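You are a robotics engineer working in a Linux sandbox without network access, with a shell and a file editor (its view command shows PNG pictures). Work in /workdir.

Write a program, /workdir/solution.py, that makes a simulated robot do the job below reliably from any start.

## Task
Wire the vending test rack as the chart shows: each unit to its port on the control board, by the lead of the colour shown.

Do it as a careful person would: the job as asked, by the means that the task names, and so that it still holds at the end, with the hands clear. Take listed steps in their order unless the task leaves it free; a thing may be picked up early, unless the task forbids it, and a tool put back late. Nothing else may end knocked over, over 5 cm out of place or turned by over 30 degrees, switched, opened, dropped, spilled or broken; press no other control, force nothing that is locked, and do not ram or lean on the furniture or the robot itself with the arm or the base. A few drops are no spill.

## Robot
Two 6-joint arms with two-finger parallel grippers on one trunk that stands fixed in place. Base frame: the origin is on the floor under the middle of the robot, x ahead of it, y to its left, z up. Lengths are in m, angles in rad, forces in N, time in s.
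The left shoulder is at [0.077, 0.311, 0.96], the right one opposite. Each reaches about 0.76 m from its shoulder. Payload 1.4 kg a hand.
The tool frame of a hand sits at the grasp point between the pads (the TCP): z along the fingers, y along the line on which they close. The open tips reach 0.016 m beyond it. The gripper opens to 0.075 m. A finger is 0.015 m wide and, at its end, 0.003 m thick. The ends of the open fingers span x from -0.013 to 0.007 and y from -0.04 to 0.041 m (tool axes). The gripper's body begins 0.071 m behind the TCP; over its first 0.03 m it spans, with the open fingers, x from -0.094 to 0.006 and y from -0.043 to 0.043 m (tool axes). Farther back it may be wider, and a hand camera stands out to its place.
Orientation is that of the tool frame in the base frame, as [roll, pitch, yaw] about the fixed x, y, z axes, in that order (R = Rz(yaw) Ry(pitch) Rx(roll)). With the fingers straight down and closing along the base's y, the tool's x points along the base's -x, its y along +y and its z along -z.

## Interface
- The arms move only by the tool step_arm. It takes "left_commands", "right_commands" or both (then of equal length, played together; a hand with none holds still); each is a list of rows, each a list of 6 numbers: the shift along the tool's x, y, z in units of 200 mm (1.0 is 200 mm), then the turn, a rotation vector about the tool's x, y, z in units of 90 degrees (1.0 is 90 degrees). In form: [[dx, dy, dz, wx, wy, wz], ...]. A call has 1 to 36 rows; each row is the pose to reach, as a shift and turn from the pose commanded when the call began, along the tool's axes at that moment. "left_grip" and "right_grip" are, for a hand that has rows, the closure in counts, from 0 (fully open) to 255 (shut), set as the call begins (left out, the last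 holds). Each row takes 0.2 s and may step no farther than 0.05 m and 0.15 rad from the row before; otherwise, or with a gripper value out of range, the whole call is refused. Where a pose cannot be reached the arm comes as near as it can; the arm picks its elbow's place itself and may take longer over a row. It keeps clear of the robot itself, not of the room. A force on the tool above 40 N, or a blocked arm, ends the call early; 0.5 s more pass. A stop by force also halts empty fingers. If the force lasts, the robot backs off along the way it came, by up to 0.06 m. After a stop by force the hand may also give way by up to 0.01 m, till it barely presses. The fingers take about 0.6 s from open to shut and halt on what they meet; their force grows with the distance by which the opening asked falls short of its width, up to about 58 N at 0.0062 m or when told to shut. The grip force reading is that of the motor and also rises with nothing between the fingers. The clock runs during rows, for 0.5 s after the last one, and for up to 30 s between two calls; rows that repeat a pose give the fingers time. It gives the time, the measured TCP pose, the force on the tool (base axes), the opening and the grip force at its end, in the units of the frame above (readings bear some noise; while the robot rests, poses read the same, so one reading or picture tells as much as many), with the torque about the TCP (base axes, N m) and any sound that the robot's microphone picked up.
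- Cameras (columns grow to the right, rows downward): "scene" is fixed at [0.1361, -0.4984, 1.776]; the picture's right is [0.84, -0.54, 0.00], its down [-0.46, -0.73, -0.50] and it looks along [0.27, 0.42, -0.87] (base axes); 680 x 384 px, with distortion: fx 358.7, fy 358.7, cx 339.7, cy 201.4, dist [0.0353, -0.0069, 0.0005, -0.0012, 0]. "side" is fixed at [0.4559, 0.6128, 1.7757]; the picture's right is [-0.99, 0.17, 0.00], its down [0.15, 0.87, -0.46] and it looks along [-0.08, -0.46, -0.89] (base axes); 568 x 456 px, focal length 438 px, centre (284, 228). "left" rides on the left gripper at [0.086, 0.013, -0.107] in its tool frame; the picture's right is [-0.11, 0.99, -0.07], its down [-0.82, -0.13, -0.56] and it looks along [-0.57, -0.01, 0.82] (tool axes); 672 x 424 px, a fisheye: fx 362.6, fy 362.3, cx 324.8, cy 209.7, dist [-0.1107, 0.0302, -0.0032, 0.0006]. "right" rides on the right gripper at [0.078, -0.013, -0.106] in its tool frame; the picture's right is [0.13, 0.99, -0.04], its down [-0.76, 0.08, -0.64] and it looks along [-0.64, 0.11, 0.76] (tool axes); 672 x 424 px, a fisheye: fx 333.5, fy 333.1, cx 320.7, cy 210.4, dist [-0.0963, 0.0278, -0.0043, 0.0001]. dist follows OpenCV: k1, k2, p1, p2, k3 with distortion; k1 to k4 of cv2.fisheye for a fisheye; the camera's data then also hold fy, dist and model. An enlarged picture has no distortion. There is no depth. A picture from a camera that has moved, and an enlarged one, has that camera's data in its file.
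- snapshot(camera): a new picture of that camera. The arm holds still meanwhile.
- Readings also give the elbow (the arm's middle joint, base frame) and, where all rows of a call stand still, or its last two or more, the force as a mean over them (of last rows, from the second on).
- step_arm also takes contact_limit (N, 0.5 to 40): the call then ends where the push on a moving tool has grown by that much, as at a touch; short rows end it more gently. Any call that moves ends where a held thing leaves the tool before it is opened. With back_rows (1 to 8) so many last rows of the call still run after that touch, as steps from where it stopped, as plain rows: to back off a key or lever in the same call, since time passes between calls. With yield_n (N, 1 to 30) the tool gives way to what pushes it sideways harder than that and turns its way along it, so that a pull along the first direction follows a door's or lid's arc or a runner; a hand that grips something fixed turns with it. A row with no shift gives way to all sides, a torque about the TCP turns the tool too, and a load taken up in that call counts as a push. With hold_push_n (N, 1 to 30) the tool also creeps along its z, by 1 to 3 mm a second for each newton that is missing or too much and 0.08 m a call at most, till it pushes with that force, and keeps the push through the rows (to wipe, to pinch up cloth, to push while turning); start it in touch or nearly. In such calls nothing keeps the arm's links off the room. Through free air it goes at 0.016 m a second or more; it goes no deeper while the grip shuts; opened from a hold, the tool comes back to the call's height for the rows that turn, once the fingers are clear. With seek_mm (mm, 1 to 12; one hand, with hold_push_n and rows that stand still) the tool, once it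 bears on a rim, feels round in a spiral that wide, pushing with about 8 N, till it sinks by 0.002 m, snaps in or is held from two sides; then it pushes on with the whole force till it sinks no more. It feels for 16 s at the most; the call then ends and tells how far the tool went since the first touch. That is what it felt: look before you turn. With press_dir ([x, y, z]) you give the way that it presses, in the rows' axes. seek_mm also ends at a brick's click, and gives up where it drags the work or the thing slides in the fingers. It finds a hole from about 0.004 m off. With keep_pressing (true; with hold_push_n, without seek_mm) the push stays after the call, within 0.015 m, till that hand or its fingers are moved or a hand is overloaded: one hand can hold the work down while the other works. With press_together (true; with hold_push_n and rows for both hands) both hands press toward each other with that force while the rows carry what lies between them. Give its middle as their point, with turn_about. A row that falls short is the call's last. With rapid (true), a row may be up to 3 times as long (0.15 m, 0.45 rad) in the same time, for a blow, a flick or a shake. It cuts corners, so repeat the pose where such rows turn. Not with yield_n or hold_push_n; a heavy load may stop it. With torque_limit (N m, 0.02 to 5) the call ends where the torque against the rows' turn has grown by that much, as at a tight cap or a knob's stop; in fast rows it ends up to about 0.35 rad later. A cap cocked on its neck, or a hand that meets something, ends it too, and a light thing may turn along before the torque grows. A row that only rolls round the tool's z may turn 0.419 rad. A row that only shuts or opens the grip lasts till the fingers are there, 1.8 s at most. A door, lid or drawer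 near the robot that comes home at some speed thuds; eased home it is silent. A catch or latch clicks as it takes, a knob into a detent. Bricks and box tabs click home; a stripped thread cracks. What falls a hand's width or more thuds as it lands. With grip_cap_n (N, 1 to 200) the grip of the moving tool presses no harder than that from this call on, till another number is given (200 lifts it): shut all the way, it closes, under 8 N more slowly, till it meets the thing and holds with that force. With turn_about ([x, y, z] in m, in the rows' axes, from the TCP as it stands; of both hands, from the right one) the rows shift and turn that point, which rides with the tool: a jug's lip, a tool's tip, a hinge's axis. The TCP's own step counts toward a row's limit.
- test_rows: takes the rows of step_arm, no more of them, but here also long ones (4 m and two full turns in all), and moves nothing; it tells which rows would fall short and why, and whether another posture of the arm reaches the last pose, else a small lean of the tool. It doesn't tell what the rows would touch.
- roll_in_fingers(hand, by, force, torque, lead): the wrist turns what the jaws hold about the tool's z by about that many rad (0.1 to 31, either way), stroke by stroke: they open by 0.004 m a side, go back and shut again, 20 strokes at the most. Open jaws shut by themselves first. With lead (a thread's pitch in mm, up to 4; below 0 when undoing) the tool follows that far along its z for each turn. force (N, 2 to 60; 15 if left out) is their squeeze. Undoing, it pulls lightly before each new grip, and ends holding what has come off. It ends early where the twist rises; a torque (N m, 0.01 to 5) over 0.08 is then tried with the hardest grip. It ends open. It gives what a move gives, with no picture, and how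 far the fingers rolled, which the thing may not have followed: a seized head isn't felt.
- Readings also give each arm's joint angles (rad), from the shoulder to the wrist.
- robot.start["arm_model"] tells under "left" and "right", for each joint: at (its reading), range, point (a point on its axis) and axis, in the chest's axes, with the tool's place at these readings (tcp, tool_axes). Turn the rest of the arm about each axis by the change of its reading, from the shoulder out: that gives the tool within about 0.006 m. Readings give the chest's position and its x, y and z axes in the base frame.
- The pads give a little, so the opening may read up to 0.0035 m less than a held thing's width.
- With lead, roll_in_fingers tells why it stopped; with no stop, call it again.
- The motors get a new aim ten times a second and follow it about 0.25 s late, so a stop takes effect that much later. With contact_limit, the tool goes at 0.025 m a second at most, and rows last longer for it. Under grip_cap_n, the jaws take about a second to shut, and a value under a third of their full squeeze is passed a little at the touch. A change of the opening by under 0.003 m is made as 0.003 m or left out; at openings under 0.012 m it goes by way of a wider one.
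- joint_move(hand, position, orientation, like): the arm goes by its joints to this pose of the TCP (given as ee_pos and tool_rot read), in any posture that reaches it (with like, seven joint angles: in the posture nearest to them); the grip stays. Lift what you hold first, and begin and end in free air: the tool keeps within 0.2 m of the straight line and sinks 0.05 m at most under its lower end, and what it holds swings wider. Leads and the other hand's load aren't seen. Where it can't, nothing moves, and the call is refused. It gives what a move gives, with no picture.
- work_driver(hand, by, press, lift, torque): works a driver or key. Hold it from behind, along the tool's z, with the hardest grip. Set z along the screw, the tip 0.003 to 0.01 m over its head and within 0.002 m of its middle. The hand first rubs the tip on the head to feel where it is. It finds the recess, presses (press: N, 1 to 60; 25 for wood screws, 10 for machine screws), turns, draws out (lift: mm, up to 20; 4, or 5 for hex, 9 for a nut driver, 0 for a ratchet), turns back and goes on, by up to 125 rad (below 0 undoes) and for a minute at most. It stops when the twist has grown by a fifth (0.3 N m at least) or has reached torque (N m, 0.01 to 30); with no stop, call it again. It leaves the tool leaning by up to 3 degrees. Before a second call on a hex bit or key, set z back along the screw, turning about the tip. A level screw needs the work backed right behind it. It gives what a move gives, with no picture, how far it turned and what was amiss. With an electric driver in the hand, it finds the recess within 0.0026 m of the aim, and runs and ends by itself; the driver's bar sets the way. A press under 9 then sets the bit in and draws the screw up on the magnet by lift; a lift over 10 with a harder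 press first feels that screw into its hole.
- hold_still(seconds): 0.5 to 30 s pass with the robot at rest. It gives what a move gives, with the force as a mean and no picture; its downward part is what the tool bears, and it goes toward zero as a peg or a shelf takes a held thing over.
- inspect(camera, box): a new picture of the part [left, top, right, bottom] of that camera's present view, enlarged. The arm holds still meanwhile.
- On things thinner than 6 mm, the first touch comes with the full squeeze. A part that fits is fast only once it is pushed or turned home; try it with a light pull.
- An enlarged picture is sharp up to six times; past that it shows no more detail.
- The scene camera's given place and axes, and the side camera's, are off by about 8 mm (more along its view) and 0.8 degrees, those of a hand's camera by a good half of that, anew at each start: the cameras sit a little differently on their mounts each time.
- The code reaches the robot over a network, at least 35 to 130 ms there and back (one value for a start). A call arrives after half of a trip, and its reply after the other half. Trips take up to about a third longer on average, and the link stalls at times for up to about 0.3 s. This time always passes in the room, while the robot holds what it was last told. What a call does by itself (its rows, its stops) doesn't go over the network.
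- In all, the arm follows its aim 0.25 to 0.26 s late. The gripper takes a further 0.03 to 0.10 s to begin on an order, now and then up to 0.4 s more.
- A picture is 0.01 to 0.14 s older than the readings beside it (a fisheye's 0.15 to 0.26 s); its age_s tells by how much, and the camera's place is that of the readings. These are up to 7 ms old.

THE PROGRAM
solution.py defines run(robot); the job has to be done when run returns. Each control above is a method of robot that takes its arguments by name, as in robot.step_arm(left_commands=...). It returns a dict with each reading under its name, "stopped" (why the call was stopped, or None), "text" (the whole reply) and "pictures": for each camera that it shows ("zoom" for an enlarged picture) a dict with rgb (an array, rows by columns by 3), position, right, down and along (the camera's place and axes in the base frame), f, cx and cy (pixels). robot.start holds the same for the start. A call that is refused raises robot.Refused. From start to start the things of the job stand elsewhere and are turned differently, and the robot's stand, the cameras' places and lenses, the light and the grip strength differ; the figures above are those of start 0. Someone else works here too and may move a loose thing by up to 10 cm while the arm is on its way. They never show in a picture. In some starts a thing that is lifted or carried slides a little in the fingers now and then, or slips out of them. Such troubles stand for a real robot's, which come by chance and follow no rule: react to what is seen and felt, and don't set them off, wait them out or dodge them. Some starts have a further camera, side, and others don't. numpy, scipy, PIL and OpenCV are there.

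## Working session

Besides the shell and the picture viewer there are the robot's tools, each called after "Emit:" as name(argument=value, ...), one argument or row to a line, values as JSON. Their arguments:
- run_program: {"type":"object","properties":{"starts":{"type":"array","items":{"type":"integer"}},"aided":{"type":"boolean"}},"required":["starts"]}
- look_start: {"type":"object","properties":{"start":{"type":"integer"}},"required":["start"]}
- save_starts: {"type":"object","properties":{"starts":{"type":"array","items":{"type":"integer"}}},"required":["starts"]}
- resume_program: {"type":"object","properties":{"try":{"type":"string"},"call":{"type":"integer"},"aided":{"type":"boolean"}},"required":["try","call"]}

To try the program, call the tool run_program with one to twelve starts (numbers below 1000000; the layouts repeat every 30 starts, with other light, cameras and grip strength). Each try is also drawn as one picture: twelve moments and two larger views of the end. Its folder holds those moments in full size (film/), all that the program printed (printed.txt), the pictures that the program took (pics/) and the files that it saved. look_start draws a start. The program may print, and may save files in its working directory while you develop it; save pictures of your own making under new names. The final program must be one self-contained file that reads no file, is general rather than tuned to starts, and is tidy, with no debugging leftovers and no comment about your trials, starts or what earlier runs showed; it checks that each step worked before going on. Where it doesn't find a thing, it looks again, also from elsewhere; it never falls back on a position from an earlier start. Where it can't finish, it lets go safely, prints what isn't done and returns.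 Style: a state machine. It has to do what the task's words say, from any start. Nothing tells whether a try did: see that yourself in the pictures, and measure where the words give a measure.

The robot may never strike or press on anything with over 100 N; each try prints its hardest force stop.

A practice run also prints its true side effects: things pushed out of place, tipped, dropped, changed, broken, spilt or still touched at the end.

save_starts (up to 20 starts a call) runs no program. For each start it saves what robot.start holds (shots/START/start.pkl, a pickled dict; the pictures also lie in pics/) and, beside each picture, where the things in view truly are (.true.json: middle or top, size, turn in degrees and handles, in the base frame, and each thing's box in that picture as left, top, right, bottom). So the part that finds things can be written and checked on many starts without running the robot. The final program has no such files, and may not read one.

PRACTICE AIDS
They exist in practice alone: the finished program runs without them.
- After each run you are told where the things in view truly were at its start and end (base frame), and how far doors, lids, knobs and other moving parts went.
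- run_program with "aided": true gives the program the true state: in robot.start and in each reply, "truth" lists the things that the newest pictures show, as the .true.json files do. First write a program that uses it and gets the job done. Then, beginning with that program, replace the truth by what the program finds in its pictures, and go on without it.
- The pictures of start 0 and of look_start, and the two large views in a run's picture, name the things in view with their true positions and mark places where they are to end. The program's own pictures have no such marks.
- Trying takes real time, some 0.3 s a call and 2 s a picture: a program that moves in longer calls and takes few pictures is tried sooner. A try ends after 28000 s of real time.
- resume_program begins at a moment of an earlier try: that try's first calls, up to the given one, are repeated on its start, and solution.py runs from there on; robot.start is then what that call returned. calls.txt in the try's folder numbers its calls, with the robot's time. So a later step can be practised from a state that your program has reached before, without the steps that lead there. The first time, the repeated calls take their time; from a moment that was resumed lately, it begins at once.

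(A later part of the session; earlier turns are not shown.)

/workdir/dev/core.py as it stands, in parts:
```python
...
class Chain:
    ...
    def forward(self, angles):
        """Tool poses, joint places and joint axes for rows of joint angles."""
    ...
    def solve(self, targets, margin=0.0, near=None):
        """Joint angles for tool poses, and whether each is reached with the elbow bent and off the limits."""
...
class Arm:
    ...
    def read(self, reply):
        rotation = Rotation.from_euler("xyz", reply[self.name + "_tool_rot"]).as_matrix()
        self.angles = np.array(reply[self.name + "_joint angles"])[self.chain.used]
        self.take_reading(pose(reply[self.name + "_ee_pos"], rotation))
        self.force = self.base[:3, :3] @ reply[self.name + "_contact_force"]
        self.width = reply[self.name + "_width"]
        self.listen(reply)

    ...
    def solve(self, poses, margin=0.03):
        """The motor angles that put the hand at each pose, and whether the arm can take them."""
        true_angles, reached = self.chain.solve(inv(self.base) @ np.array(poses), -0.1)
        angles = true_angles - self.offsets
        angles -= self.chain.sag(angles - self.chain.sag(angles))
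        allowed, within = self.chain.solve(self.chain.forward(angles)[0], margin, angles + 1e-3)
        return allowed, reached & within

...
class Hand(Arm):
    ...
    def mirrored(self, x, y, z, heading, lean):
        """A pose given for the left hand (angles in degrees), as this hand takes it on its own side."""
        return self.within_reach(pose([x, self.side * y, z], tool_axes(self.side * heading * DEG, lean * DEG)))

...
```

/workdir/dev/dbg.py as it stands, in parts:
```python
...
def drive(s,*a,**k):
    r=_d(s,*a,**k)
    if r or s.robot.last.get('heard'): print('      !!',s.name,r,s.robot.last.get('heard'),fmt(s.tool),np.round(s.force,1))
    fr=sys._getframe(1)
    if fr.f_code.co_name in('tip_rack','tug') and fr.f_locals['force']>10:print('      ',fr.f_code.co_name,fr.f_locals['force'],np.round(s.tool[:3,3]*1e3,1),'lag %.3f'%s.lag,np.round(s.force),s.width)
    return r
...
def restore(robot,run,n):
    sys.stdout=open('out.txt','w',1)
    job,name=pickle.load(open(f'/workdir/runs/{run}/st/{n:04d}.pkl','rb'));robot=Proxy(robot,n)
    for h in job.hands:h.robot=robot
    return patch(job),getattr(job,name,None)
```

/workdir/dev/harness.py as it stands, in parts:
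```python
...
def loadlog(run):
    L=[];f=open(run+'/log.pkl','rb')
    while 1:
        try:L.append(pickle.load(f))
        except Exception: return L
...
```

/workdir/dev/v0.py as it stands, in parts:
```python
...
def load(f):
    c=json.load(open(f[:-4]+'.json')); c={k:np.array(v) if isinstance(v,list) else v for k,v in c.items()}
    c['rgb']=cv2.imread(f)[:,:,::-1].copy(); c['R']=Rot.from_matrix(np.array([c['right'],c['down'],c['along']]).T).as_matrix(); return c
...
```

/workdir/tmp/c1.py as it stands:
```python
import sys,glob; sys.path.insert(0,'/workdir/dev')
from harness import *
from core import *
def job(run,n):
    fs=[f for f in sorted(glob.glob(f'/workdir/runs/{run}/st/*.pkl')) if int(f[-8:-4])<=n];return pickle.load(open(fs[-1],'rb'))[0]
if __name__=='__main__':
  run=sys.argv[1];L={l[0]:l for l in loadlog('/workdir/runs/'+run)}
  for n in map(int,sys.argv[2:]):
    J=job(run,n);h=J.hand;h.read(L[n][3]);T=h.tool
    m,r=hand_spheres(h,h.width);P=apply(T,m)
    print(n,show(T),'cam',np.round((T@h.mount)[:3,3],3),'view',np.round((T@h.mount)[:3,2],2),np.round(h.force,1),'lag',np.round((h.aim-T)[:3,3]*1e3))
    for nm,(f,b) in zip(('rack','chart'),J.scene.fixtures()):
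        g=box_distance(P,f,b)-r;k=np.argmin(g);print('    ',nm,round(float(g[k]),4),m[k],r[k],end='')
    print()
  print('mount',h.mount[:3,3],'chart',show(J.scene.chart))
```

```bash
cd /workdir && cat dev/p4_plug.py dev/p3_chart.py
```

```text
# ---------------------------------------------------------------------------------------------- the plugs

BODY_HALF = 0.013
PLUG_HEIGHT = 0.007
PLUG_BOX = np.array([[[-0.03, -0.009, -0.007], [0.025, 0.009, 0.007]]])
CABLE_RADIUS = 0.002
LIKELY, SURE = 0.35, 0.56
HUES = {"yellow": 97 * DEG, "green": 38 * DEG, "blue": -57 * DEG, "red": 175 * DEG}


def rings(*sections):
    turns = np.linspace(0, 2 * np.pi, 36, endpoint=False)
    return np.array([[x, radius * np.cos(turn), radius * np.sin(turn)] for x, radius in sections for turn in turns])


def rounded_box(half, radius):
    bulges = unit(np.array([way for way in itertools.product((0, 1, 2), repeat=3) if 2 in way], float))
    signs = np.array(list(itertools.product((-1, 1), repeat=3)))
    return (signs[:, None] * (np.array(half) - radius + radius * bulges)).reshape(-1, 3)


class Shape:
    """A kind of plug. Its frame is in the middle of the body, with x toward the nose."""

    def __init__(self, is_round, width, nose, body):
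        self.is_round, self.width, self.nose, self.body = is_round, width, nose, body
        self.boot = rings((-0.013, 0.0042), (-0.0235, 0.0027))
        self.tip = np.array([BODY_HALF + nose, 0, 0])


CABLE_ROOT = rings((-0.0235, CABLE_RADIUS))
FLAT = Shape(False, 0.018, 0.012, rounded_box([BODY_HALF, 0.009, 0.007], 0.002))
ROUND = Shape(True, 0.014, 0.0095, rings((-0.013, 0.006), (-0.012, 0.007), (0.012, 0.007), (0.013, 0.006)))


def outline(view, vertices, frame, count):
    """Evenly spaced points of a convex part that lie on its outline: in its frame, in the picture, and normals."""
    pixels = view.project(vertices, frame)
    hull = cv2.convexHull(pixels.astype(np.float32), returnPoints=False)[:, 0]
    hull = np.r_[hull, hull[0]]
    sides = np.diff(pixels[hull], axis=0)
    lengths = np.r_[0, np.cumsum(norm(sides))]
    places = (np.arange(count) + 0.5) / count * lengths[-1]
    points = np.stack([np.interp(places, lengths, column) for column in vertices[hull].T], 1)
    along = unit(sides[np.clip(np.searchsorted(lengths, places) - 1, 0, len(sides) - 1)])
    return points, view.project(points, frame), along[:, ::-1] * [1, -1]


def beyond(pixels, rim, normals):
    """How far pixels lie outside an outline (below zero: inside)."""
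    return (pixels @ normals.T - (rim * normals).sum(1)).max(-1)


def tint(rgb, colour):
    """A measure that rises by about one from the table to a lead of this colour."""
    r, g, b = np.moveaxis(np.log(rgb + 12), -1, 0)
    if colour == "yellow":
        return 3.5 * np.clip(g - b - np.maximum(1.5 * (r - g), 2 * (g - r) - 0.15), -0.05, 0.5) + 0.3 * r
    if colour == "blue":
        return 3 * np.clip(np.minimum(g - r + 0.5 * (b - g), 2 * (b - g)), -0.1, 0.5)
    if colour == "green":
        return 2.5 * np.clip(g - np.maximum(r, 2 * b - g), -0.1, 0.6)
    if colour == "red":
        return 2.5 * (r - g)
    if colour == "table":
        return np.clip(r - (g + b) / 2, 0.05, 0.3)
    if colour == "white":
        return 2.5 * np.minimum(np.minimum(r, g), b)
    return -1.5 * np.maximum(np.maximum(r, g), b)


def plug_outline(view, shape, plug):
    """The visible outline of body and boot: model points, pixels, normals, and which belong to the boot."""
    body, boot = outline(view, shape.body, plug, 64), outline(view, shape.boot, plug, 28)
    points, pixels, normals = outline(view, CABLE_ROOT, plug, 20)
    from_behind = apply(inv(plug), view.camera[:3, 3])[0] < -BODY_HALF
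    scale = view.scale(plug[:3, 3])
    noseward = unit(body[1].mean(0) - boot[1].mean(0))
    visible = np.r_[(beyond(body[1], *boot[1:]) > 0.0003 * scale) | ~from_behind,
                    ((beyond(boot[1], *body[1:]) > 0.0003 * scale) | from_behind)
                    & ((boot[2] @ noseward > -0.75) | ~from_behind),
                    (normals @ noseward > 0.3) & from_behind]
    on_boot = np.arange(len(visible)) >= len(body[0])
    return [np.concatenate(parts)[visible] for parts in zip(body, boot, (points, pixels, -normals))] + [on_boot[visible]]


def match_plug(view, colour, shape, guesses, reach, boot_share=0.35):
    """Slides each guess over the picture, up to reach either way. Gives the best score (0 to 1) and its pose."""
    scale = view.scale(guesses[0][:3, 3])
    images = view.tint(colour, 0.0005 * scale), view.tint("black", 0.0005 * scale)
    steps = np.arange(-reach, reach + 1e-6, 0.0015)
    shifts = np.stack(np.meshgrid(steps, steps), -1).reshape(-1, 1, 2) * scale
    best = (-np.inf, guesses[0])
    for guess in guesses:
        _, pixels, normals, on_boot = plug_outline(view, shape, guess)
        score = 0
        for image, part, weight in zip(images, (~on_boot, on_boot), (1 - boot_share, boot_share)):
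            inner, outer = (sample(image, (pixels + side * scale * normals)[part][::2] + shifts)
                            for side in (-0.0016, 0.0016))
            score = score + weight * np.clip(inner - outer, -0.3, 1).sum(1) / max(inner.shape[1], 7)
        if score.max() > best[0]:
            ray = view.rays(view.project(guess[:3, 3]) + shifts[np.argmax(score), 0])
            best = (score.max(), pose(view.camera[:3, 3] + ray * view.f / scale, guess[:3, :3]))
    return best


def fit_plug(view, colour, shape, plug, expected, spread, spans=(0.002, 0.0015, 0.001, 0.0006, 0.0005)):
    """Fits the outline to the picture's edges, starting from plug and held to the expected pose within spread
    (in its own axes). Gives the pose and the share of the outline that lies on edges."""
    scale = view.scale(plug[:3, 3])
    for span in spans:
        points, pixels, normals, on_boot = plug_outline(view, shape, plug)
        reach, blur = max(1.5, span * scale), max(0.7, 0.00015 * scale)
        offsets, heights = np.where(on_boot, find_steps(view.tint("black"), pixels, normals, reach, blur),
                                    find_steps(view.tint(colour), pixels, normals, reach, blur))
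        if span < 0.001:
            offsets, heights = find_steps(view.rgb / 60, pixels, normals, reach, blur)
        found = pixels + offsets[:, None] * normals
        use = view.holds(pixels) & (heights > 0.12)

        def residuals(step):
            return ((view.project(points[use], nudged(plug, step)) - found[use]) * normals[use]).sum(1)

        def priors(step):
            return np.r_[difference(np.eye(4), inv(expected) @ nudged(plug, step))] / spread

        step, errors = robust_fit(residuals, priors, 6, reach / 2.5)
        plug = nudged(plug, step)
    return plug, (1 - ramp(np.abs(errors) / max(0.8, 0.0002 * scale), 0.5, 1.5)).sum() / len(points)


def held_plug(view, colour, shape, expected):
    """A plug in the fingers, seen from behind: first its rear, then its pitch about the rear by the far edges."""
    starts = [match_plug(view, colour, shape, [expected], 0.009, boot_share)[1] for boot_share in (0.35, 0.8)]
    plug, _ = max((fit_plug(view, colour, shape, start, expected, np.r_[0.01, 0.004, 0.01, 0.03, 0.04, 0.02])
                   for start in starts), key=lambda fit: fit[1])
    fits = []
    for pitch in np.arange(-18, 19, 2) * DEG:
        start = plug @ pose(-BODY_HALF * AHEAD, rot(LEFT * pitch)) @ pose(BODY_HALF * AHEAD)
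        fit, support = fit_plug(view, colour, shape, start, start, np.r_[0.01, 0.002, 0.004, 0.03, 0.03, 0.01],
                                (0.0007, 0.0005, 0.0003))
        fits.append((support - 0.35 * abs(pitch), fit))
    return max(fits, key=lambda fit: fit[0])[::-1]


def filling(view, colour, shape, plug):
    """The share of the body's outline that is filled with this colour."""
    _, rim, _ = outline(view, shape.body, plug, 20)
    inside, around = (rim.mean(0) + (rim - rim.mean(0)) * np.reshape(sizes, (-1, 1, 1))
                      for sizes in ([0.2, 0.45, 0.7], [1.5, 1.8]))
    r, g, b = np.moveaxis(np.log(sample(view.rgb, inside) + 12), -1, 0)
    if colour in HUES:
        right_hue = np.abs(wrap(np.arctan2(g - b, g - r) - HUES[colour])) < 28 * DEG
    else:
        right_hue = np.hypot(g - b, g - r) < 0.27
    image = view.tint(colour)
    return np.mean(right_hue & (sample(image, inside) > np.percentile(sample(image, around), 35) + 0.2))


def lying_plug(view, colour, shape, guesses, reach):
    """The plug that lies near one of these level poses, on a face or on its edge, and how sure that is (0 to 1)."""
    score, guess = match_plug(view, colour, shape, guesses, reach)
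    if score < 0.3 or filling(view, colour, shape, guess) < 0.55:
        return guess, 0.0
    fits = []
    for roll in (0,) if shape.is_round else (0, np.pi / 2):
        height = guesses[0][2, 3] + np.sin(roll) * (shape.width / 2 - PLUG_HEIGHT)
        plug = pose(view.at_height(view.project(guess[:3, 3]), height), guess[:3, :3] @ rot([roll, 0, 0]))
        plug, support = fit_plug(view, colour, shape, plug, plug, np.r_[0.005, 0.005, 0.005, 0.15, 0.1, 0.3])
        score = min(match_plug(view, colour, shape, [plug], 0)[0], 2 * filling(view, colour, shape, plug) - 0.9)
        fits.append((support - 0.12 * roll, plug, min(score, support + 0.15)))
    return max(fits, key=lambda fit: fit[0])[1:]


def find_plugs(view, colour, shape, hidden):
    """The plugs of one colour that lie on the table, the surest first, each with how sure it is."""
    grid = np.moveaxis(np.mgrid[-0.35:0.5:0.002, -0.8:0.8:0.002, 0.009:1:1][..., 0], 0, -1)
    pixels = view.project(grid)
    plan = sample(view.tint(colour, 1.0), pixels)
    blobs = cv2.GaussianBlur(cv2.morphologyEx(plan, cv2.MORPH_TOPHAT, np.ones((23, 23))), (0, 0), 2.5)
    peaks = (blobs == cv2.dilate(blobs, np.ones((9, 9)))) & (blobs > 0.35) & view.holds(pixels, 8)
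    places = grid[peaks][np.argsort(-blobs[peaks])]
    found = [lying_plug(view, colour, shape, [level(place, turn * DEG) for turn in range(0, 360, 20)], 0.006)
             for place in places[~hidden(view, places)][:14] - 0.002 * UP]
    return distinct([(plug, sureness) for plug, sureness in found if sureness > LIKELY])


def distinct(found):
    kept = []
    for plug, sureness in sorted(found, key=lambda item: -item[1]):
        if all(norm(plug[:3, 3] - other[:3, 3]) > 0.018 for other, _ in kept):
            kept.append((plug, sureness))
    return kept


def trace_cable(view, colour, plug):
    """Points along the cable that leaves a lying plug, 5 mm apart, as far as it can be seen."""
    image = view.tint(colour)
    paths = apply(plug, [[[-0.027, 0, 0]]]) * [1, 1, 0] + CABLE_RADIUS * UP
    headings, scores = np.array([heading_of(plug) + np.pi]), np.zeros(1)
    turns = np.arange(-30, 31, 6) * DEG
    best, best_score = paths[0], 0.0
    for _ in range(100):
        tried = (headings[:, None] + turns).ravel()
        ahead = np.stack([np.cos(tried), np.sin(tried), 0 * tried], 1)
        places = np.repeat(paths[:, -1], len(turns), 0) + 0.005 * ahead
        left, middle, right = (sample(image, view.project(places + side * np.cross(UP, ahead)))
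                               for side in (0.005, 0, -0.005))
        ridge = np.clip(middle - np.maximum(left, right), 0, 4) * view.holds(view.project(places))
        totals = (scores[:, None] - 1.5 * turns ** 2).ravel() + np.tanh(1.5 * ridge) + 0.05 * ridge - 0.3
        order = np.argsort(-totals)
        order = order[np.sort(np.unique(np.c_[places / 0.001, tried / 0.1][order].round(), True, axis=0)[1])[:40]]
        paths = np.concatenate([paths[order // len(turns)], places[order, None]], 1)
        headings, scores = tried[order], totals[order]
        if scores[0] > best_score:
            best, best_score = paths[0], scores[0]
        elif scores[0] < best_score - 1.3:
            break
    return best


# ---------------------------------------------------------------------------------------------- chart and table

UNITS = ("COINS", "KEYPAD", "BILLS", "DISPLAY", "MOTOR")
PORTS = ("A", "B", "C", "D", "E")
INKS = {"yellow": (1.0, 0.9, 0.3), "blue": (0.3, 0.48, 0.92), "green": (0.3, 0.68, 0.42), "white": (1.0, 1.0, 1.0),
        "red": (0.86, 0.3, 0.24)}
CHART_FACE = pose([-0.085, 0, 0], rot([0, 30 * DEG, 0]))
CHART_SHEET = np.array([[[0, -0.21, 0], [0.006, 0.21, 0.307]]])
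CHART_ROWS = 0.229 - 0.038 * np.arange(5)
UNIT_BOXES = [((0.1348, z), (0.0583, 0.016)) for z in CHART_ROWS]
PORT_BOXES = [((-0.1578, z), (0.0248, 0.016)) for z in CHART_ROWS]
BARS = [((-0.028, z - 0.009), (0.08, 0.003)) for z in CHART_ROWS]
BOX_POINTS, BOX_OUTWARD = rims(UNIT_BOXES + PORT_BOXES)


def find_chart(view):
    """The pose of the chart's face, found by its dark boxes, or None."""
    pale = np.log(cv2.GaussianBlur(paleness(view), (0, 0), 2.0) + 8)
    places = np.mgrid[0.15:0.37:0.008, -0.2:0.25:0.008, 0:1].reshape(3, -1).T
    guesses = []
    for heading in np.arange(-24, 25, 3) * DEG:
        face = level([0, 0, 0], heading) @ CHART_FACE
        inner, outer = (view.project(apply(face, BOX_POINTS + side * BOX_OUTWARD)[1::3] + places[:, None])
                        for side in (-0.003, 0.003))
        scores = (np.clip(sample(pale, outer) - sample(pale, inner), -0.5, 0.5) * view.holds(outer)).sum(1)
        guesses.append((scores.max(), shifted(face, places[np.argmax(scores)])))
    fits = [fit_rims(view, BOX_POINTS, -BOX_OUTWARD, guess, 0.006, 3 * DEG)
            for _, guess in sorted(guesses, key=lambda guess: -guess[0])[:4]]
    face, matched = max(fits, key=lambda fit: fit[1].sum())
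    return face if matched.mean() > 0.6 else None


def cut_out(view, face, rectangle, inset=0.0):
    """An upright picture of a rectangle on a flat face."""
    (y, z), (half_y, half_z) = rectangle[0], np.subtract(rectangle[1], inset)
    zs, ys = np.mgrid[z + half_z:z - half_z:-0.0005, y + half_y:y - half_y:-0.0005]
    return sample(view.rgb, view.project(np.stack([0 * ys, ys, zs], -1), face))


def lettering(ink, letters):
    """Light lettering, cropped and scaled to a pattern that can be compared."""
    left, top, width, height = cv2.boundingRect((ink >= np.percentile(ink, [20, 99]).mean()).astype(np.uint8))
    pattern = cv2.resize(ink[top:top + height, left:left + width], (16 * letters, 20), interpolation=cv2.INTER_AREA)
    pattern = cv2.GaussianBlur(pattern, (0, 0), 1.2)
    return unit((pattern - pattern.mean()).ravel())


def typeset(word):
    glyphs = []
    for letter in word:
        glyph = np.zeros((90, 90), np.uint8)
        cv2.putText(glyph, letter, (8, 76), cv2.FONT_HERSHEY_SIMPLEX, 2.6, 255, 11)
        glyphs += [glyph[:, glyph.any(0)], np.zeros((90, 8), np.uint8)]
    return np.hstack(glyphs).astype(np.float32)


def assign(likeness, names, least):
    """A different name for each row, or None if one of them is too unlike its row."""
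    rows, columns = linear_sum_assignment(-np.array(likeness))
    return [names[column] for column in columns] if np.array(likeness)[rows, columns].min() > least else None


def read_words(view, face, boxes, words):
    inks = [cut_out(view, face, box, 0.0015).mean(-1) for box in boxes]
    return assign([[lettering(ink, len(word)) @ lettering(typeset(word), len(word)) for word in words]
                   for ink in inks], words, 0.38)


def read_chart(view, face):
    """The chart's rows as (unit, colour, port), or None if they cannot all be read."""
    bars = np.array([np.median(cut_out(view, face, bar), (0, 1)) for bar in BARS])
    paper = np.percentile(cut_out(view, face, ((-0.028, 0.153), (0.08, 0.09))), 80, (0, 1))
    columns = (read_words(view, face, UNIT_BOXES, UNITS),
               assign(-norm(bars[:, None] / paper - list(INKS.values())), list(INKS), -0.35),
               read_words(view, face, PORT_BOXES, PORTS))
    if None in columns or any((a in ROUND_SOCKETS) != (b in ROUND_SOCKETS) for a, _, b in zip(*columns)):
        return None
    return list(zip(*columns))


def find_table(views):
    """The middle and the radius of the round table, whose top is warmer in colour than the floor."""
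    grid = np.moveaxis(np.mgrid[-0.6:1.3:0.005, -1:1:0.005, 0:1][..., 0], 0, -1)
    slope = np.zeros(grid.shape[:2] + (2,), np.float32)
    for view in views:
        pixels = view.project(grid)
        warmth = cv2.GaussianBlur(sample(view.tint("table"), pixels), (0, 0), 1.5)
        slope += np.stack(np.gradient(warmth), -1) * ndimage.minimum_filter(view.holds(pixels), 7)[..., None]
    turns = np.linspace(0, 2 * np.pi, 90, endpoint=False)
    spokes = np.stack([np.cos(turns), np.sin(turns)], 1)
    best = np.array([0.35, 0.0, 0.6])
    for span, step in (([0.2, 0.24, 0.12], 0.015), ([0.015] * 3, 0.003)):
        circles = best + np.array(list(itertools.product(*[np.arange(-reach, reach + 1e-6, step) for reach in span])))
        edge = (circles[:, None, :2] + circles[:, None, 2:] * spokes - grid[0, 0, :2]) / 0.005
        best = circles[np.argmin((sample(slope, edge[..., ::-1]) * spokes).sum((1, 2)))]
    return best[:2], best[2]
```

```bash
cd /workdir && cat dev/dbg.py dev/exp9.py dev/stub_full.py dev/ed.py dev/build.sh; cat tmp/sum.py tmp/o.py
```

```text
from harness import *
import core,functools,traceback
from core import *
from exp import true_rack,true_plugs
def fmt(x):
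    if isinstance(x,np.ndarray) and x.shape==(4,4): return show(x)
    if isinstance(x,(tuple,list)): return '('+', '.join(map(fmt,x))+')'
    if isinstance(x,(float,np.floating)): return '%.2f'%x
    if isinstance(x,Grasp): return f'twist {show(x.twist)[10:]} hold {show(x.hold)} open {x.opening:.3f} plug {show(x.plug)}'
    return str(x)
def spy(cls,name,extra=lambda s,*a:''):
    f=getattr(cls,name)
    @functools.wraps(f)
    def g(s,*a,**k):
        r=f(s,*a,**k);print('     ',name,fmt(r),extra(s,*a));return r
    setattr(cls,name,g)
spy(Hand,'confirm');spy(Hand,'plan_grasp');spy(Hand,'in_socket');spy(Hand,'measure_hold',lambda s,*a:f'w {s.width} {fmt(s.hold)}')
spy(Arm,'centre_camera',lambda s,*a:np.round((s.mount-s.given_mount)[:3,3]*1e3,1));spy(Arm,'calibrate',lambda s,*a:fmt(inv(s.base)))
spy(Job,'sight_rack',lambda s:'' if s.hand.hold is None else f'tip {np.round((apply(s.hand.held,s.lead.shape.tip)-(seat(s.socket)[:3,3]*[0,1,1] if s.socket else 0))*1e3,1)} {fmt(s.hand.held)}')
spy(Hand,'press',lambda s,p,f,*a:f'F {f} {'snap'*s.snaps} read {np.round(s.force,1)} enc {fmt(s.held)} w {s.width}')
_d=Arm.drive
def drive(s,*a,**k):
    r=_d(s,*a,**k)
    if r or s.robot.last.get('heard'): print('      !!',s.name,r,s.robot.last.get('heard'),fmt(s.tool),np.round(s.force,1))
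    fr=sys._getframe(1)
    if fr.f_code.co_name in('tip_rack','tug') and fr.f_locals['force']>10:print('      ',fr.f_code.co_name,fr.f_locals['force'],np.round(s.tool[:3,3]*1e3,1),'lag %.3f'%s.lag,np.round(s.force),s.width)
    return r
spy(Hand,'pull',lambda s,*a:np.round(s.tool[:3,3]*1e3));spy(Arm,'settle',lambda s,T,w:np.round((s.tool-T)[:3,3]*1e3,1))
Arm.drive=drive
def save(job,state):
    os.makedirs('st',exist_ok=True);robot=job.hands[0].robot
    for h in job.hands:h.robot=None
    pickle.dump((job,state.__name__),open(f'st/{robot.n:04d}.pkl','wb'))
    for h in job.hands:h.robot=robot
def loop(job,state,stop=lambda job,state:False):
    robot=job.hands[0].robot;t0=time.time();last=-1
    while state and not stop(job,state):
        tr=''
        if robot.rack and job.lead: tr=fmt(true_plugs(robot.truth,job.lead.colour,true_rack([robot.rack])))
        print(f'[{robot.n}] t={robot.clock:.0f} rt={time.time()-t0:.0f}',state.__name__.upper(),job.lead and job.lead.colour,job.socket,tr if state.__name__ in('plan','enter','choose_lead','check','drag','put_back') else '')
        if robot.n!=last: save(job,state)
        last=robot.n
        try: state=state()
        except Exception: traceback.print_exc(file=sys.stdout);break
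    print('END',sorted(job.scene.filled),len(job.scene.filled))
def run(robot,stop=lambda job,state:False):
    sys.stdout=open('out.txt','w',1)
    job=Job(Proxy(robot));loop(job,job.calibrate,stop)
def patch(job):
    if not hasattr(job,'latched'):
        job.latched=set(job.scene.filled);job.repushes=dict.fromkeys(SOCKETS,0)
        for h in job.hands:h.snaps=0;h.failed_grasps=[]
    for h in job.hands:h.__dict__.setdefault('off_rack',None)
    job.hands[1].partner,job.hands[0].partner=job.hands
    return job
def restore(robot,run,n):
    sys.stdout=open('out.txt','w',1)
    job,name=pickle.load(open(f'/workdir/runs/{run}/st/{n:04d}.pkl','rb'));robot=Proxy(robot,n)
    for h in job.hands:h.robot=robot
    return patch(job),getattr(job,name,None)
from dbg import *
import dbg
def rk(robot): r=robot.rack; return r and (r['centre'],r['yaw'],r.get('tilt'))
def after(name):
    f=getattr(Hand,name)
    def g(s):
        r=f(s);o=s.robot.snapshot(camera='scene');s.look([.05,s.tool[1,3],.1],.9);print('   RACK after',name,r,rk(s.robot));return r
    setattr(Hand,name,g)
for n in('tip_rack','lower_rack','tug'):after(n)
def run(robot):
    sys.stdout=open('out.txt','w',1)
    job=Job(Proxy(robot));loop(job,job.calibrate,lambda j,s:s.__name__=='choose_lead');print('   RACK',rk(job.hand.robot))
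    for lead in job.leads:lead.picks=99
    for lead in job.leads[2:4]:
        lead.picks=PICKS_PER_LEAD-4;last=[]
        loop(job,job.choose_lead,lambda j,s:last.append(s.__name__) or s.__name__ in('land','finish','carry'))
        if last[-1]=='land':
            print('FREE',lead.colour);h=job.hand;h.look([.12,h.side*.4,0],.8)
            h.move(h.within_reach(level([.14,h.side*.42,.012],0)@hold_at(35*DEG)),step=.025);h.let_go(.05*UP)
        lead.picks=99
    save(job,job.choose_lead)
import sys,time
sys.path.insert(0,'/workdir/dev')
import dbg,core
core.PICKS_PER_LEAD=8
def run(robot):
    t=time.time(); dbg.run(robot,lambda job,state:time.time()-t>2400)
import re
def sub(f,a,b):
    f='/workdir/dev/'+f;s=open(f).read();assert s.count(a)==1,(f,a,s.count(a));open(f,'w').write(s.replace(a,b))
def subf(f,name,new):
    f='/workdir/dev/'+f;new=new.strip('\n');indent=re.match(' *',new)[0]
    s=open(f).read();m=re.search(rf'^{indent}def {name}\(.*?(?=\n\n{indent}(def |@|class )|\n\n\n|\Z)',s,re.S|re.M);assert m,name
    open(f,'w').write(s[:m.start()]+new+s[m.end():])
cd /workdir/dev; cat p[0-9]_*.py > core.py
import sys,re,glob
ab=dict(CHOOSE_LEAD='',LOCATE='l',PLAN='',PICK='P',CARRY='c',ALIGN='a',ENTER='e',PUSH='u',CHECK='R',DRAG='D',PUT_BACK='T',BACK_OUT='b',REGRIP='G',HOIST='H',LAY_DOWN='L',RECOVER='X',FREE='F',LAND='',WITHDRAW='W')
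for p in sys.argv[1:]:
  for d in sorted(glob.glob(f'/workdir/runs/{p}*'),key=lambda d:int(d.split('start')[1])):
    o='';col=None;last=''
    for l in open(d+'/out.txt'):
        m=re.match(r'\[(\d+)\] t=(\d+) rt=(\d+) (\w+) (\w+) (\w+)',l)
        if m:
            if m[4]=='LOCATE' and m[5]!=col: col=m[5];o+=f'\n    {col}@{m[1]}:'
            o+=(' ' if m[4]=='LOCATE' else '')+ab.get(m[4],f'<{m[4].lower()}>' if col else '');last=m[0]
            if m[4]=='CHECK':o+=f'({m[6][:2]},{F})' if F else '';F=''
        elif 'press' in l:
            if 'snap' in l:F=re.search(r' F (\S+)',l)[1]
        elif '!!' in l and ' None ' not in l:o+='!'
        elif 'plan_grasp None' in l:o+='-'
        elif 'measure_hold False' in l:o+='?'
        elif 'in_socket None' in l:o+='0'
        elif 'sight_rack False' in l:o+='#'
        elif 'centre_camera False' in l:o+=' nocentre'
        elif l.startswith('END') or 'Error' in l or 'Refused' in l:o+='\n    '+l.strip()[-70:]
        if m and m[4] in('ENTER','REGRIP'):F='-'
    print(d.split('/')[-1],last,o)
import sys,re
d,a,b=sys.argv[1:4];n=0
for l in open(f'/workdir/runs/{d}/out.txt'):
    m=re.match(r'\[(\d+)\]',l)
    if m:n=int(m[1])
    if int(a)<=n<int(b):print(re.sub(r' +',' ',re.sub(r'( r?t=\d+|rpy|True )','',l.rstrip())).replace('[ ','[').replace(' ]',']'))
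```

```bash
cd /workdir && cat dev/harness.py; cat tmp/ds.py; python3 tmp/ds.py 028 | cut -c1-260 | head -30; python3 -c "
import pickle
s=pickle.load(open('shots/0/start.pkl','rb'));print(s['arm_model']['left'])"
```

```text
import sys,pickle,time,os,json,numpy as np,cv2
sys.path.insert(0,'/workdir/dev')
import core
np.set_printoptions(precision=4,suppress=True,linewidth=170)
class Proxy:
    def __init__(s,robot,n=0):
        s.r=robot;s.clock=0;s.start=robot.start;s.Refused=robot.Refused;s.n=n;s.truth=robot.start.get('truth');s.log=open('log.pkl','wb');s.last=None;s.rack=([t for t in s.truth or [] if 'rack' in t['name']]+[None])[0]
    def __getattr__(s,name):
        def f(**k):
            t=time.time();o=getattr(s.r,name)(**k);s.n+=1;s.last=o;s.clock=o.get('clock',s.clock)
            if o.get('truth'):
                s.truth=o['truth']
                for u in s.truth:
                    if 'rack' in u['name']: s.rack=u
            pickle.dump((s.n,name,k,{a:b for a,b in o.items() if a!='pictures'},time.time()-t),s.log);s.log.flush()
            return o
        return f
_look=core.Arm.picture
def look(self,*a,**k):
    v=_look(self,*a,**k);os.makedirs('v',exist_ok=True)
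    fr=sys._getframe(1)
    while fr.f_code.co_name in('look','close_up'):fr=fr.f_back
    tag=fr.f_code.co_name
    v.tag=f'{self.robot.n:04d}_{self.name[0]}_{tag}'
    pickle.dump(dict(png=cv2.imencode('.png',v.rgb.astype(np.uint8))[1],f=v.f,c=v.centre,camera=v.camera,tool=self.tool,reading=self.reading,mount=self.mount,width=self.width,base=self.base,angles=self.angles,truth=self.robot.last.get('truth')),open(f'v/{v.tag}.pkl','wb'))
    return v
core.Arm.picture=look
def loadview(f):
    d=pickle.load(open(f,'rb'));v=core.View(dict(rgb=cv2.imdecode(d['png'],1),f=d['f'],cx=d['c'][0],cy=d['c'][1]),d['camera']);v.d=d;v.tag=f;return v
def loadlog(run):
    L=[];f=open(run+'/log.pkl','rb')
    while 1:
        try:L.append(pickle.load(f))
        except Exception: return L
def montage(ims,cols,out,sc=1,labels=None):
    ims=[cv2.resize(np.clip(i,0,255).astype(np.uint8),None,fx=sc,fy=sc,interpolation=cv2.INTER_AREA if sc<1 else cv2.INTER_CUBIC) for i in ims]
    H=max(i.shape[0] for i in ims);W=max(i.shape[1] for i in ims);M=np.zeros((H*((len(ims)+cols-1)//cols),W*cols,3),np.uint8)
    for k,i in enumerate(ims):
        if i.ndim==2:i=np.dstack([i]*3)
        if labels:
            cv2.putText(i,str(labels[k]),(3,14),0,.5,(0,0,0),3);cv2.putText(i,str(labels[k]),(3,14),0,.5,(0,255,255),1)
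        M[k//cols*H:k//cols*H+i.shape[0],k%cols*W:k%cols*W+i.shape[1]]=i
    cv2.imwrite(out,M[:,:,::-1])
def show(T): return f"{np.round(T[:3,3]*1000,1)} rpy{np.round(np.degrees(core.Rotation.from_matrix(T[:3,:3]).as_euler('xyz')),1)}"
def crop(v,P,shape,size=330,half=.03,col=(0,255,0),others=()):
    c=v.project(P[:3,3]);k=size/(2*half*v.scale(P[:3,3]))
    M=np.array([[-k,0,size/2+k*c[0]],[0,-k,size/2+k*c[1]]])
    im=np.clip(cv2.warpAffine(v.rgb,M,(size,size),flags=cv2.INTER_CUBIC),0,255).astype(np.uint8)
    for T,cl in [(P,col)]+list(others):
        for p in core.plug_outline(v,shape,T)[1]:
            q=M@np.r_[p,1];cv2.circle(im,(int(q[0]*16),int(q[1]*16)),12,cl,-1,cv2.LINE_AA,4)
    return im

def save_arms(arms,*extra,name='arms.pkl'):
    robot=arms[0].robot
    for a in arms: a.robot=None
    pickle.dump((arms,robot.n,extra),open(name,'wb'));print('saved at call',robot.n)
    for a in arms: a.robot=robot
def load_arms(robot,run,name='arms.pkl'):
    arms,n,extra=pickle.load(open(f'/workdir/runs/{run}/{name}','rb'));robot=Proxy(robot,n)
    for a in arms: a.robot=robot
    return (robot,arms)+tuple(extra)
import sys,re,collections; sys.path.insert(0,'/workdir/tmp')
from c1 import *
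C=collections.defaultdict(list)
for d in sorted(glob.glob(f'/workdir/runs/{sys.argv[1]}*')):
  for n,name,k,o,dt in loadlog(d):
    if name=='step_arm':
        t=re.sub(r'-?\d[\d.]*','#',o['text'])
        for l in t.split('\n'):
            if not re.match(r'(left_|right_|clock|chest|heard)',l):C[l[:330]].append(f'{d.split("start")[1]}:{n}')
for k,v in C.items():print(len(v),repr(k),v[:14])
2907 "right joints allow a turn about the tool's z of: [#, #]" ['13:1', '13:15', '13:17', '13:19', '13:21', '13:23', '13:25', '13:27', '13:29', '13:31', '13:33', '13:35', '13:110', '13:112']
2223 "left joints allow a turn about the tool's z of: [#, #]" ['13:2', '13:4', '13:6', '13:8', '13:10', '13:12', '13:14', '13:36', '13:38', '13:40', '13:42', '13:44', '13:46', '13:48']
871 'stops so far: #' ['13:384', '13:385', '13:386', '13:387', '13:388', '13:389', '13:390', '13:391', '13:392', '13:393', '13:394', '13:395', '13:396', '13:397']
3 'stopped in row # (left hand): the arm was blocked (hand on something outside); the commanded pose is now the measured one' ['13:384', '3:682', '6:396']
352 'head pan, tilt: [#, #]' ['22:1', '22:2', '22:4', '22:6', '22:8', '22:10', '22:12', '22:14', '22:15', '22:17', '22:19', '22:21', '22:23', '22:25']
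1 "left hand out of reach, approached as far as the arm can: row # (row #: the arm can't take that pose from this posture; short by # m and # rad)" ['3:234']
{'at': [-0.58434, 0.08221, 0.0, 1.67796, 1.37619, 1.58441, -0.58119], 'range': [[-2.58309, 3.01942], [-1.53589, 2.05949], [0.0, 0.0], [0.03491, 3.05433], [-1.53589, 1.53589], [0.03491, 3.10669], [-2.05949, 2.05949]], 'point': [[0.06, 0.3, -0.0409], [0.0767, 0.311, 0.0], [0.0767, 0.311, 0.0], [0.0948, 0.323, 0.2631], [0.3049, 0.462, 0.2759], [0.3381, 0.484, 0.2021], [0.3051, 0.4627, 0.1666]], 'axis': [[0.0, 0.0, -1.0], [-0.5517, 0.834, 0.0], [0.0, 0.0, 0.0], [-0.5517, 0.834, 0.0], [-0.5517, 0.834, 0.0], [0.834, 0.5517, 0.0051], [0.0032, -0.0142, 0.9999]], 'slides': [False, False, False, False, False, False, False], 'tcp': [0.2607, 0.4644, 0.0358], 'tool_axes': [[-1.0, -0.0033, 0.0032], [-0.0033, 0.9999, 0.0142], [-0.0032, 0.0142, -0.9999]]}
```

```bash
cd /workdir && cat > tmp/q.py <<'E'
import sys; sys.path.insert(0,'/workdir/dev')
from harness import *
L=loadlog('/workdir/runs/028_start3')
for n,name,k,o,dt in L:
    if 232<=n<=238 and name=='step_arm':
        print(n,len(k.get('left_commands',[])),np.round(k['left_commands'][-1],3),o['left_joint angles'],o['left_ee_pos'],[l for l in o['text'].split('\n') if 'reach' in l], [x for x in o if not x.startswith(('left','right'))])
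E
python3 tmp/q.py; python3 tmp/o.py 028_start3 222 240
```

```text
232 3 [ 0.033 -0.019  0.104 -0.004  0.005 -0.005] [-0.192, 0.349, 0.0, 2.677, -0.747, 1.602, 0.002] [0.4043, 0.3726, 0.7818] [] ['stopped', 'text', 'clock', 'chest position', 'chest axes', 'truth']
233 3 [ 0.089 -0.008  0.092 -0.001 -0.004 -0.003] [-0.192, 0.483, 0.0, 2.66, -0.932, 1.604, 0.012] [0.4211, 0.3749, 0.77] [] ['stopped', 'text', 'clock', 'chest position', 'chest axes', 'truth']
234 3 [ 0.  0.  0.  0.  0. -0.] [-0.192, 0.48, 0.0, 2.66, -0.939, 1.604, 0.012] [0.4228, 0.3759, 0.772] ["left hand out of reach, approached as far as the arm can: row 1 (row 1: the arm can't take that pose from this posture; short by 0.0 m and 0.052 rad)"] ['stopped', 'text', 'clock', 'chest position', 'chest axes', 'truth']
235 5 [-0.195  0.003 -0.161  0.    -0.001 -0.   ] [-0.19, 0.248, 0.0, 2.716, -0.752, 1.606, 0.014] [0.4061, 0.3718, 0.8065] [] ['stopped', 'text', 'clock', 'chest position', 'chest axes', 'truth']
236 8 [-0.809 -0.036 -0.341  0.146  0.378  0.249] [-0.171, 0.332, 0.0, 1.433, 1.059, 1.504, -0.382] [0.448, 0.3727, 0.9794] [] ['stopped', 'text', 'clock', 'chest position', 'chest axes', 'truth']
[227] LAND yellow None
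[229] CARRY yellow None
 measure_hold w 0.017 [-13. -0.1 8.3] [-180. 46.8 -179.7]
[232] LAY_DOWN yellow None
[235] CHOOSE_LEAD yellow None ([-57. 319. 9.] [0. -11. 5.], [-57. 290. 7.] [0. 0. 36.])
[235] LOCATE yellow None
 confirm ([-57.3 315.1 1.9] [4.3 5. 6.], 0.76)
 confirm ([-59.6 285.6 8.1] [0.6 -0.3 36.9], 0.85)
[239] PLAN yellow None ([-57. 319. 9.] [0. -11. 5.], [-57. 290. 7.] [0. 0. 36.])
 plan_grasp (twist [0. 0. 24.] hold [-10.9 0. 10.4] [180. 43. 180.] open 0.040 plug [-59.6 285.6 8.1] [0.6 -0.3 36.9], [-13. 67. 45.] [0. 0. 0.])
[239] PICK yellow B
 confirm ([-62.2 287.3 8.8] [1. -0.7 36.8], 0.64)
 settle [0.8 -0.5 0.1]
 confirm ([-62.1 287.7 9.] [1.5 -0.6 37.2], 0.60)
 settle [-0.2 -0.4 -0.2]
```

```bash
cd /workdir && cat > solution.py <<'E'
import sys
sys.path.insert(0,'/workdir/dev')
from dbg import *
def run(robot):
    job,state=restore(robot,'028_start3',235);sys.stdout=sys.__stdout__
    h=job.hands[0];r=h.robot
    def probe(tag):
        A=h.mirrored(-.06,.15,.2,0,20);d=[]
        for s in(1,-1):
            q=h.solve([A])[0][0]
            h.drive([q+s*.1,q+s*.1,q,q]);d.append(h.angles-h.command)
        print(tag,np.round(np.mean(d,0)*1e3,1))
    probe('before')
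    print('partner',np.round((h.partner.angles-h.partner.command)*1e3,1))
    T=h.chain.forward(h.command[None])[0][0]
    for k in range(2):
        o=r.joint_move(hand='left',position=list(map(float,T[:3,3])),orientation=list(map(float,Rotation.from_matrix(T[:3,:3]).as_euler('xyz'))),like=r.last['left_joint angles'])
        print(o['text'][:300],o['stopped'],o['clock']);h.read(o);print(np.round((h.angles-h.command)*1e3,1))
        probe('after')
E
```

```text
(no output)
```

Emit:
resume_program(
  try="028_start3",
  call=235,
  aided=true,
)

```text
start 3: the program ran to its end; ended at 294 s after 8 calls; force stops 0; side effects: none; picture: runs/029_start3/film.png
truly, at the start (base frame, m): yellow lead middle [0.667, 0.417, 0.734]; yellow plug middle [0.774, 0.426, 0.739], turned -104.0 degrees; yellow plug middle [0.758, 0.358, 0.739], turned -104.0 degrees; blue lead middle [0.354, 0.133, 0.734]; blue plug middle [0.436, 0.166, 0.739], turned -92.0 degrees; blue plug middle [0.434, 0.096, 0.739], turned -91.0 degrees; green lead middle [0.341, 0.009, 0.734]; green plug middle [0.427, 0.03, 0.739], turned -100.0 degrees; green plug middle [0.415, -0.039, 0.739], turned -100.0 degrees; white lead middle [0.505, -0.281, 0.734]; white plug middle [0.616, -0.257, 0.739], turned -96.0 degrees; white plug middle [0.609, -0.327, 0.739], turned -96.0 degrees; red lead middle [0.574, -0.451, 0.734]; red plug middle [0.69, -0.418, 0.739], turned -91.0 degrees; red plug middle [0.689, -0.488, 0.739], turned -91.0 degrees; vending test rack middle [0.534, 0.071, 0.794], turned -91.0 degrees
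truly, at the end (base frame, m): yellow lead middle [0.338, 0.34, 0.734]; yellow plug middle [0.431, 0.389, 0.741], turned -85.0 degrees; yellow plug middle [0.431, 0.36, 0.739], turned -54.0 degrees; blue lead middle [0.396, 0.213, 0.767]; blue plug middle [0.477, 0.247, 0.776], turned -91.0 degrees; blue plug middle [0.477, 0.177, 0.776], turned -90.0 degrees; green lead middle [0.394, -0.02, 0.767]; green plug middle [0.475, 0.014, 0.777], turned -91.0 degrees; green plug middle [0.475, -0.056, 0.777], turned -91.0 degrees; white lead middle [0.505, -0.281, 0.734]; white plug middle [0.616, -0.257, 0.739], turned -96.0 degrees; white plug middle [0.609, -0.327, 0.739], turned -96.0 degrees; red lead middle [0.574, -0.451, 0.734]; red plug middle [0.69, -0.418, 0.739], turned -91.0 degrees; red plug middle [0.689, -0.488, 0.739], turned -91.0 degrees; vending test rack middle [0.538, 0.07, 0.794], turned -90.0 degrees
before [ 24.1 -78.8 111.1 -85.4  32.1   7.5]
partner [-1.  -3.5  9.2 -2.4 -1.7 -2.6]
clock: 284.4
left_ee_pos: [0.4276, 0.2198, 0.937]
left_tool_rot: [3.14, 0.412, 3.1]
left_contact_force: [-7.0, 1.8, -2.4]
left_moment: [0.03, 0.03, 0.01]
left_width: 0.031
left_grasp_force: 0.0
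left_joint angles: [0.229, 0.202, 0.0, 1.784, 0.75, 1.648, 0.171]
left_elbow: [0.131, 0.283, 1.2192]
right None 284.4
[ 2.3 -7.8  9.  -8.   3.4  1. ]
after [-1.2  2.6 -1.6  1.6 -1.6 -3.4]
clock: 289.7
left_ee_pos: [0.4305, 0.22, 0.939]
left_tool_rot: [-3.136, 0.413, 3.098]
left_contact_force: [1.1, 0.1, 0.1]
left_moment: [-0.03, -0.05, 0.0]
left_width: 0.031
left_grasp_force: 0.0
left_joint angles: [0.222, 0.208, 0.0, 1.768, 0.757, 1.637, 0.164]
left_elbow: [0.1321, 0.2841, 1.2179]
r None 289.7
[-3.5 -0.7 -7.2 -1.5 -6.6 -6.3]
after [-0.1  0.6  3.3 -5.6  0.1 -0.4]
```

```bash
cd /workdir && cat tmp/top.py; python3 tmp/top.py 028 13:w 6:w 3:w 16:w; ls -la tmp/a.png
```

```text
import sys; sys.path.insert(0,'/workdir/tmp')
from mh import *
ims=[];lab=[]
for a in sys.argv[2:]:
    s,c=a.split(':');d=f'/workdir/runs/{sys.argv[1]}_start{s}';side='l' if c=='y' else 'r';col=dict(y='yellow',w='white',r='red')[c]
    fs=sorted(glob.glob(d+f'/v/*_{side}_look_out.pkl'));v=loadview(fs[2]);sg=1 if c=='y' else -1
    for f in sorted(glob.glob(d+'/v/*.pkl')):
        try:R=true_rack(pickle.load(open(f,'rb'))['truth']);break
        except IndexError:pass
    g=np.moveaxis(np.mgrid[.36:-.1:-.001,sg*.38+.2:sg*.38-.2:-.001,.002:1:1][...,0],0,-1)
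    im=sample(v.rgb,v.project(g)).astype(np.uint8);P=lambda p:(int((g[0,0,1]-p[1])*1e3),int((.36-p[0])*1e3))
    cv2.rectangle(im,P([-.003,-.315]),P([.098,.315]),(0,255,0),1)
    for x in(.017,.078):cv2.circle(im,P([x,sg*.28]),9,(0,255,0),1)
    T=[]
    for t in T:cv2.circle(im,P(t[:3,3]),3,(255,0,255),-1)
    for p,q in find_plugs(v,col,SH[col],Scene().hidden)[:2]:
        for w in trace_cable(v,col,p)[::2]:cv2.circle(im,P(w),1,(0,0,255),-1)
    ims.append(im);lab.append(f'{a} face x {R[0,3]:.3f} y {R[1,3]:.3f}')
montage(ims,4,'/workdir/tmp/a.png',1,lab)
-rw-r--r-- 1 agent agent 973539 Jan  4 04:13 tmp/a.png
```

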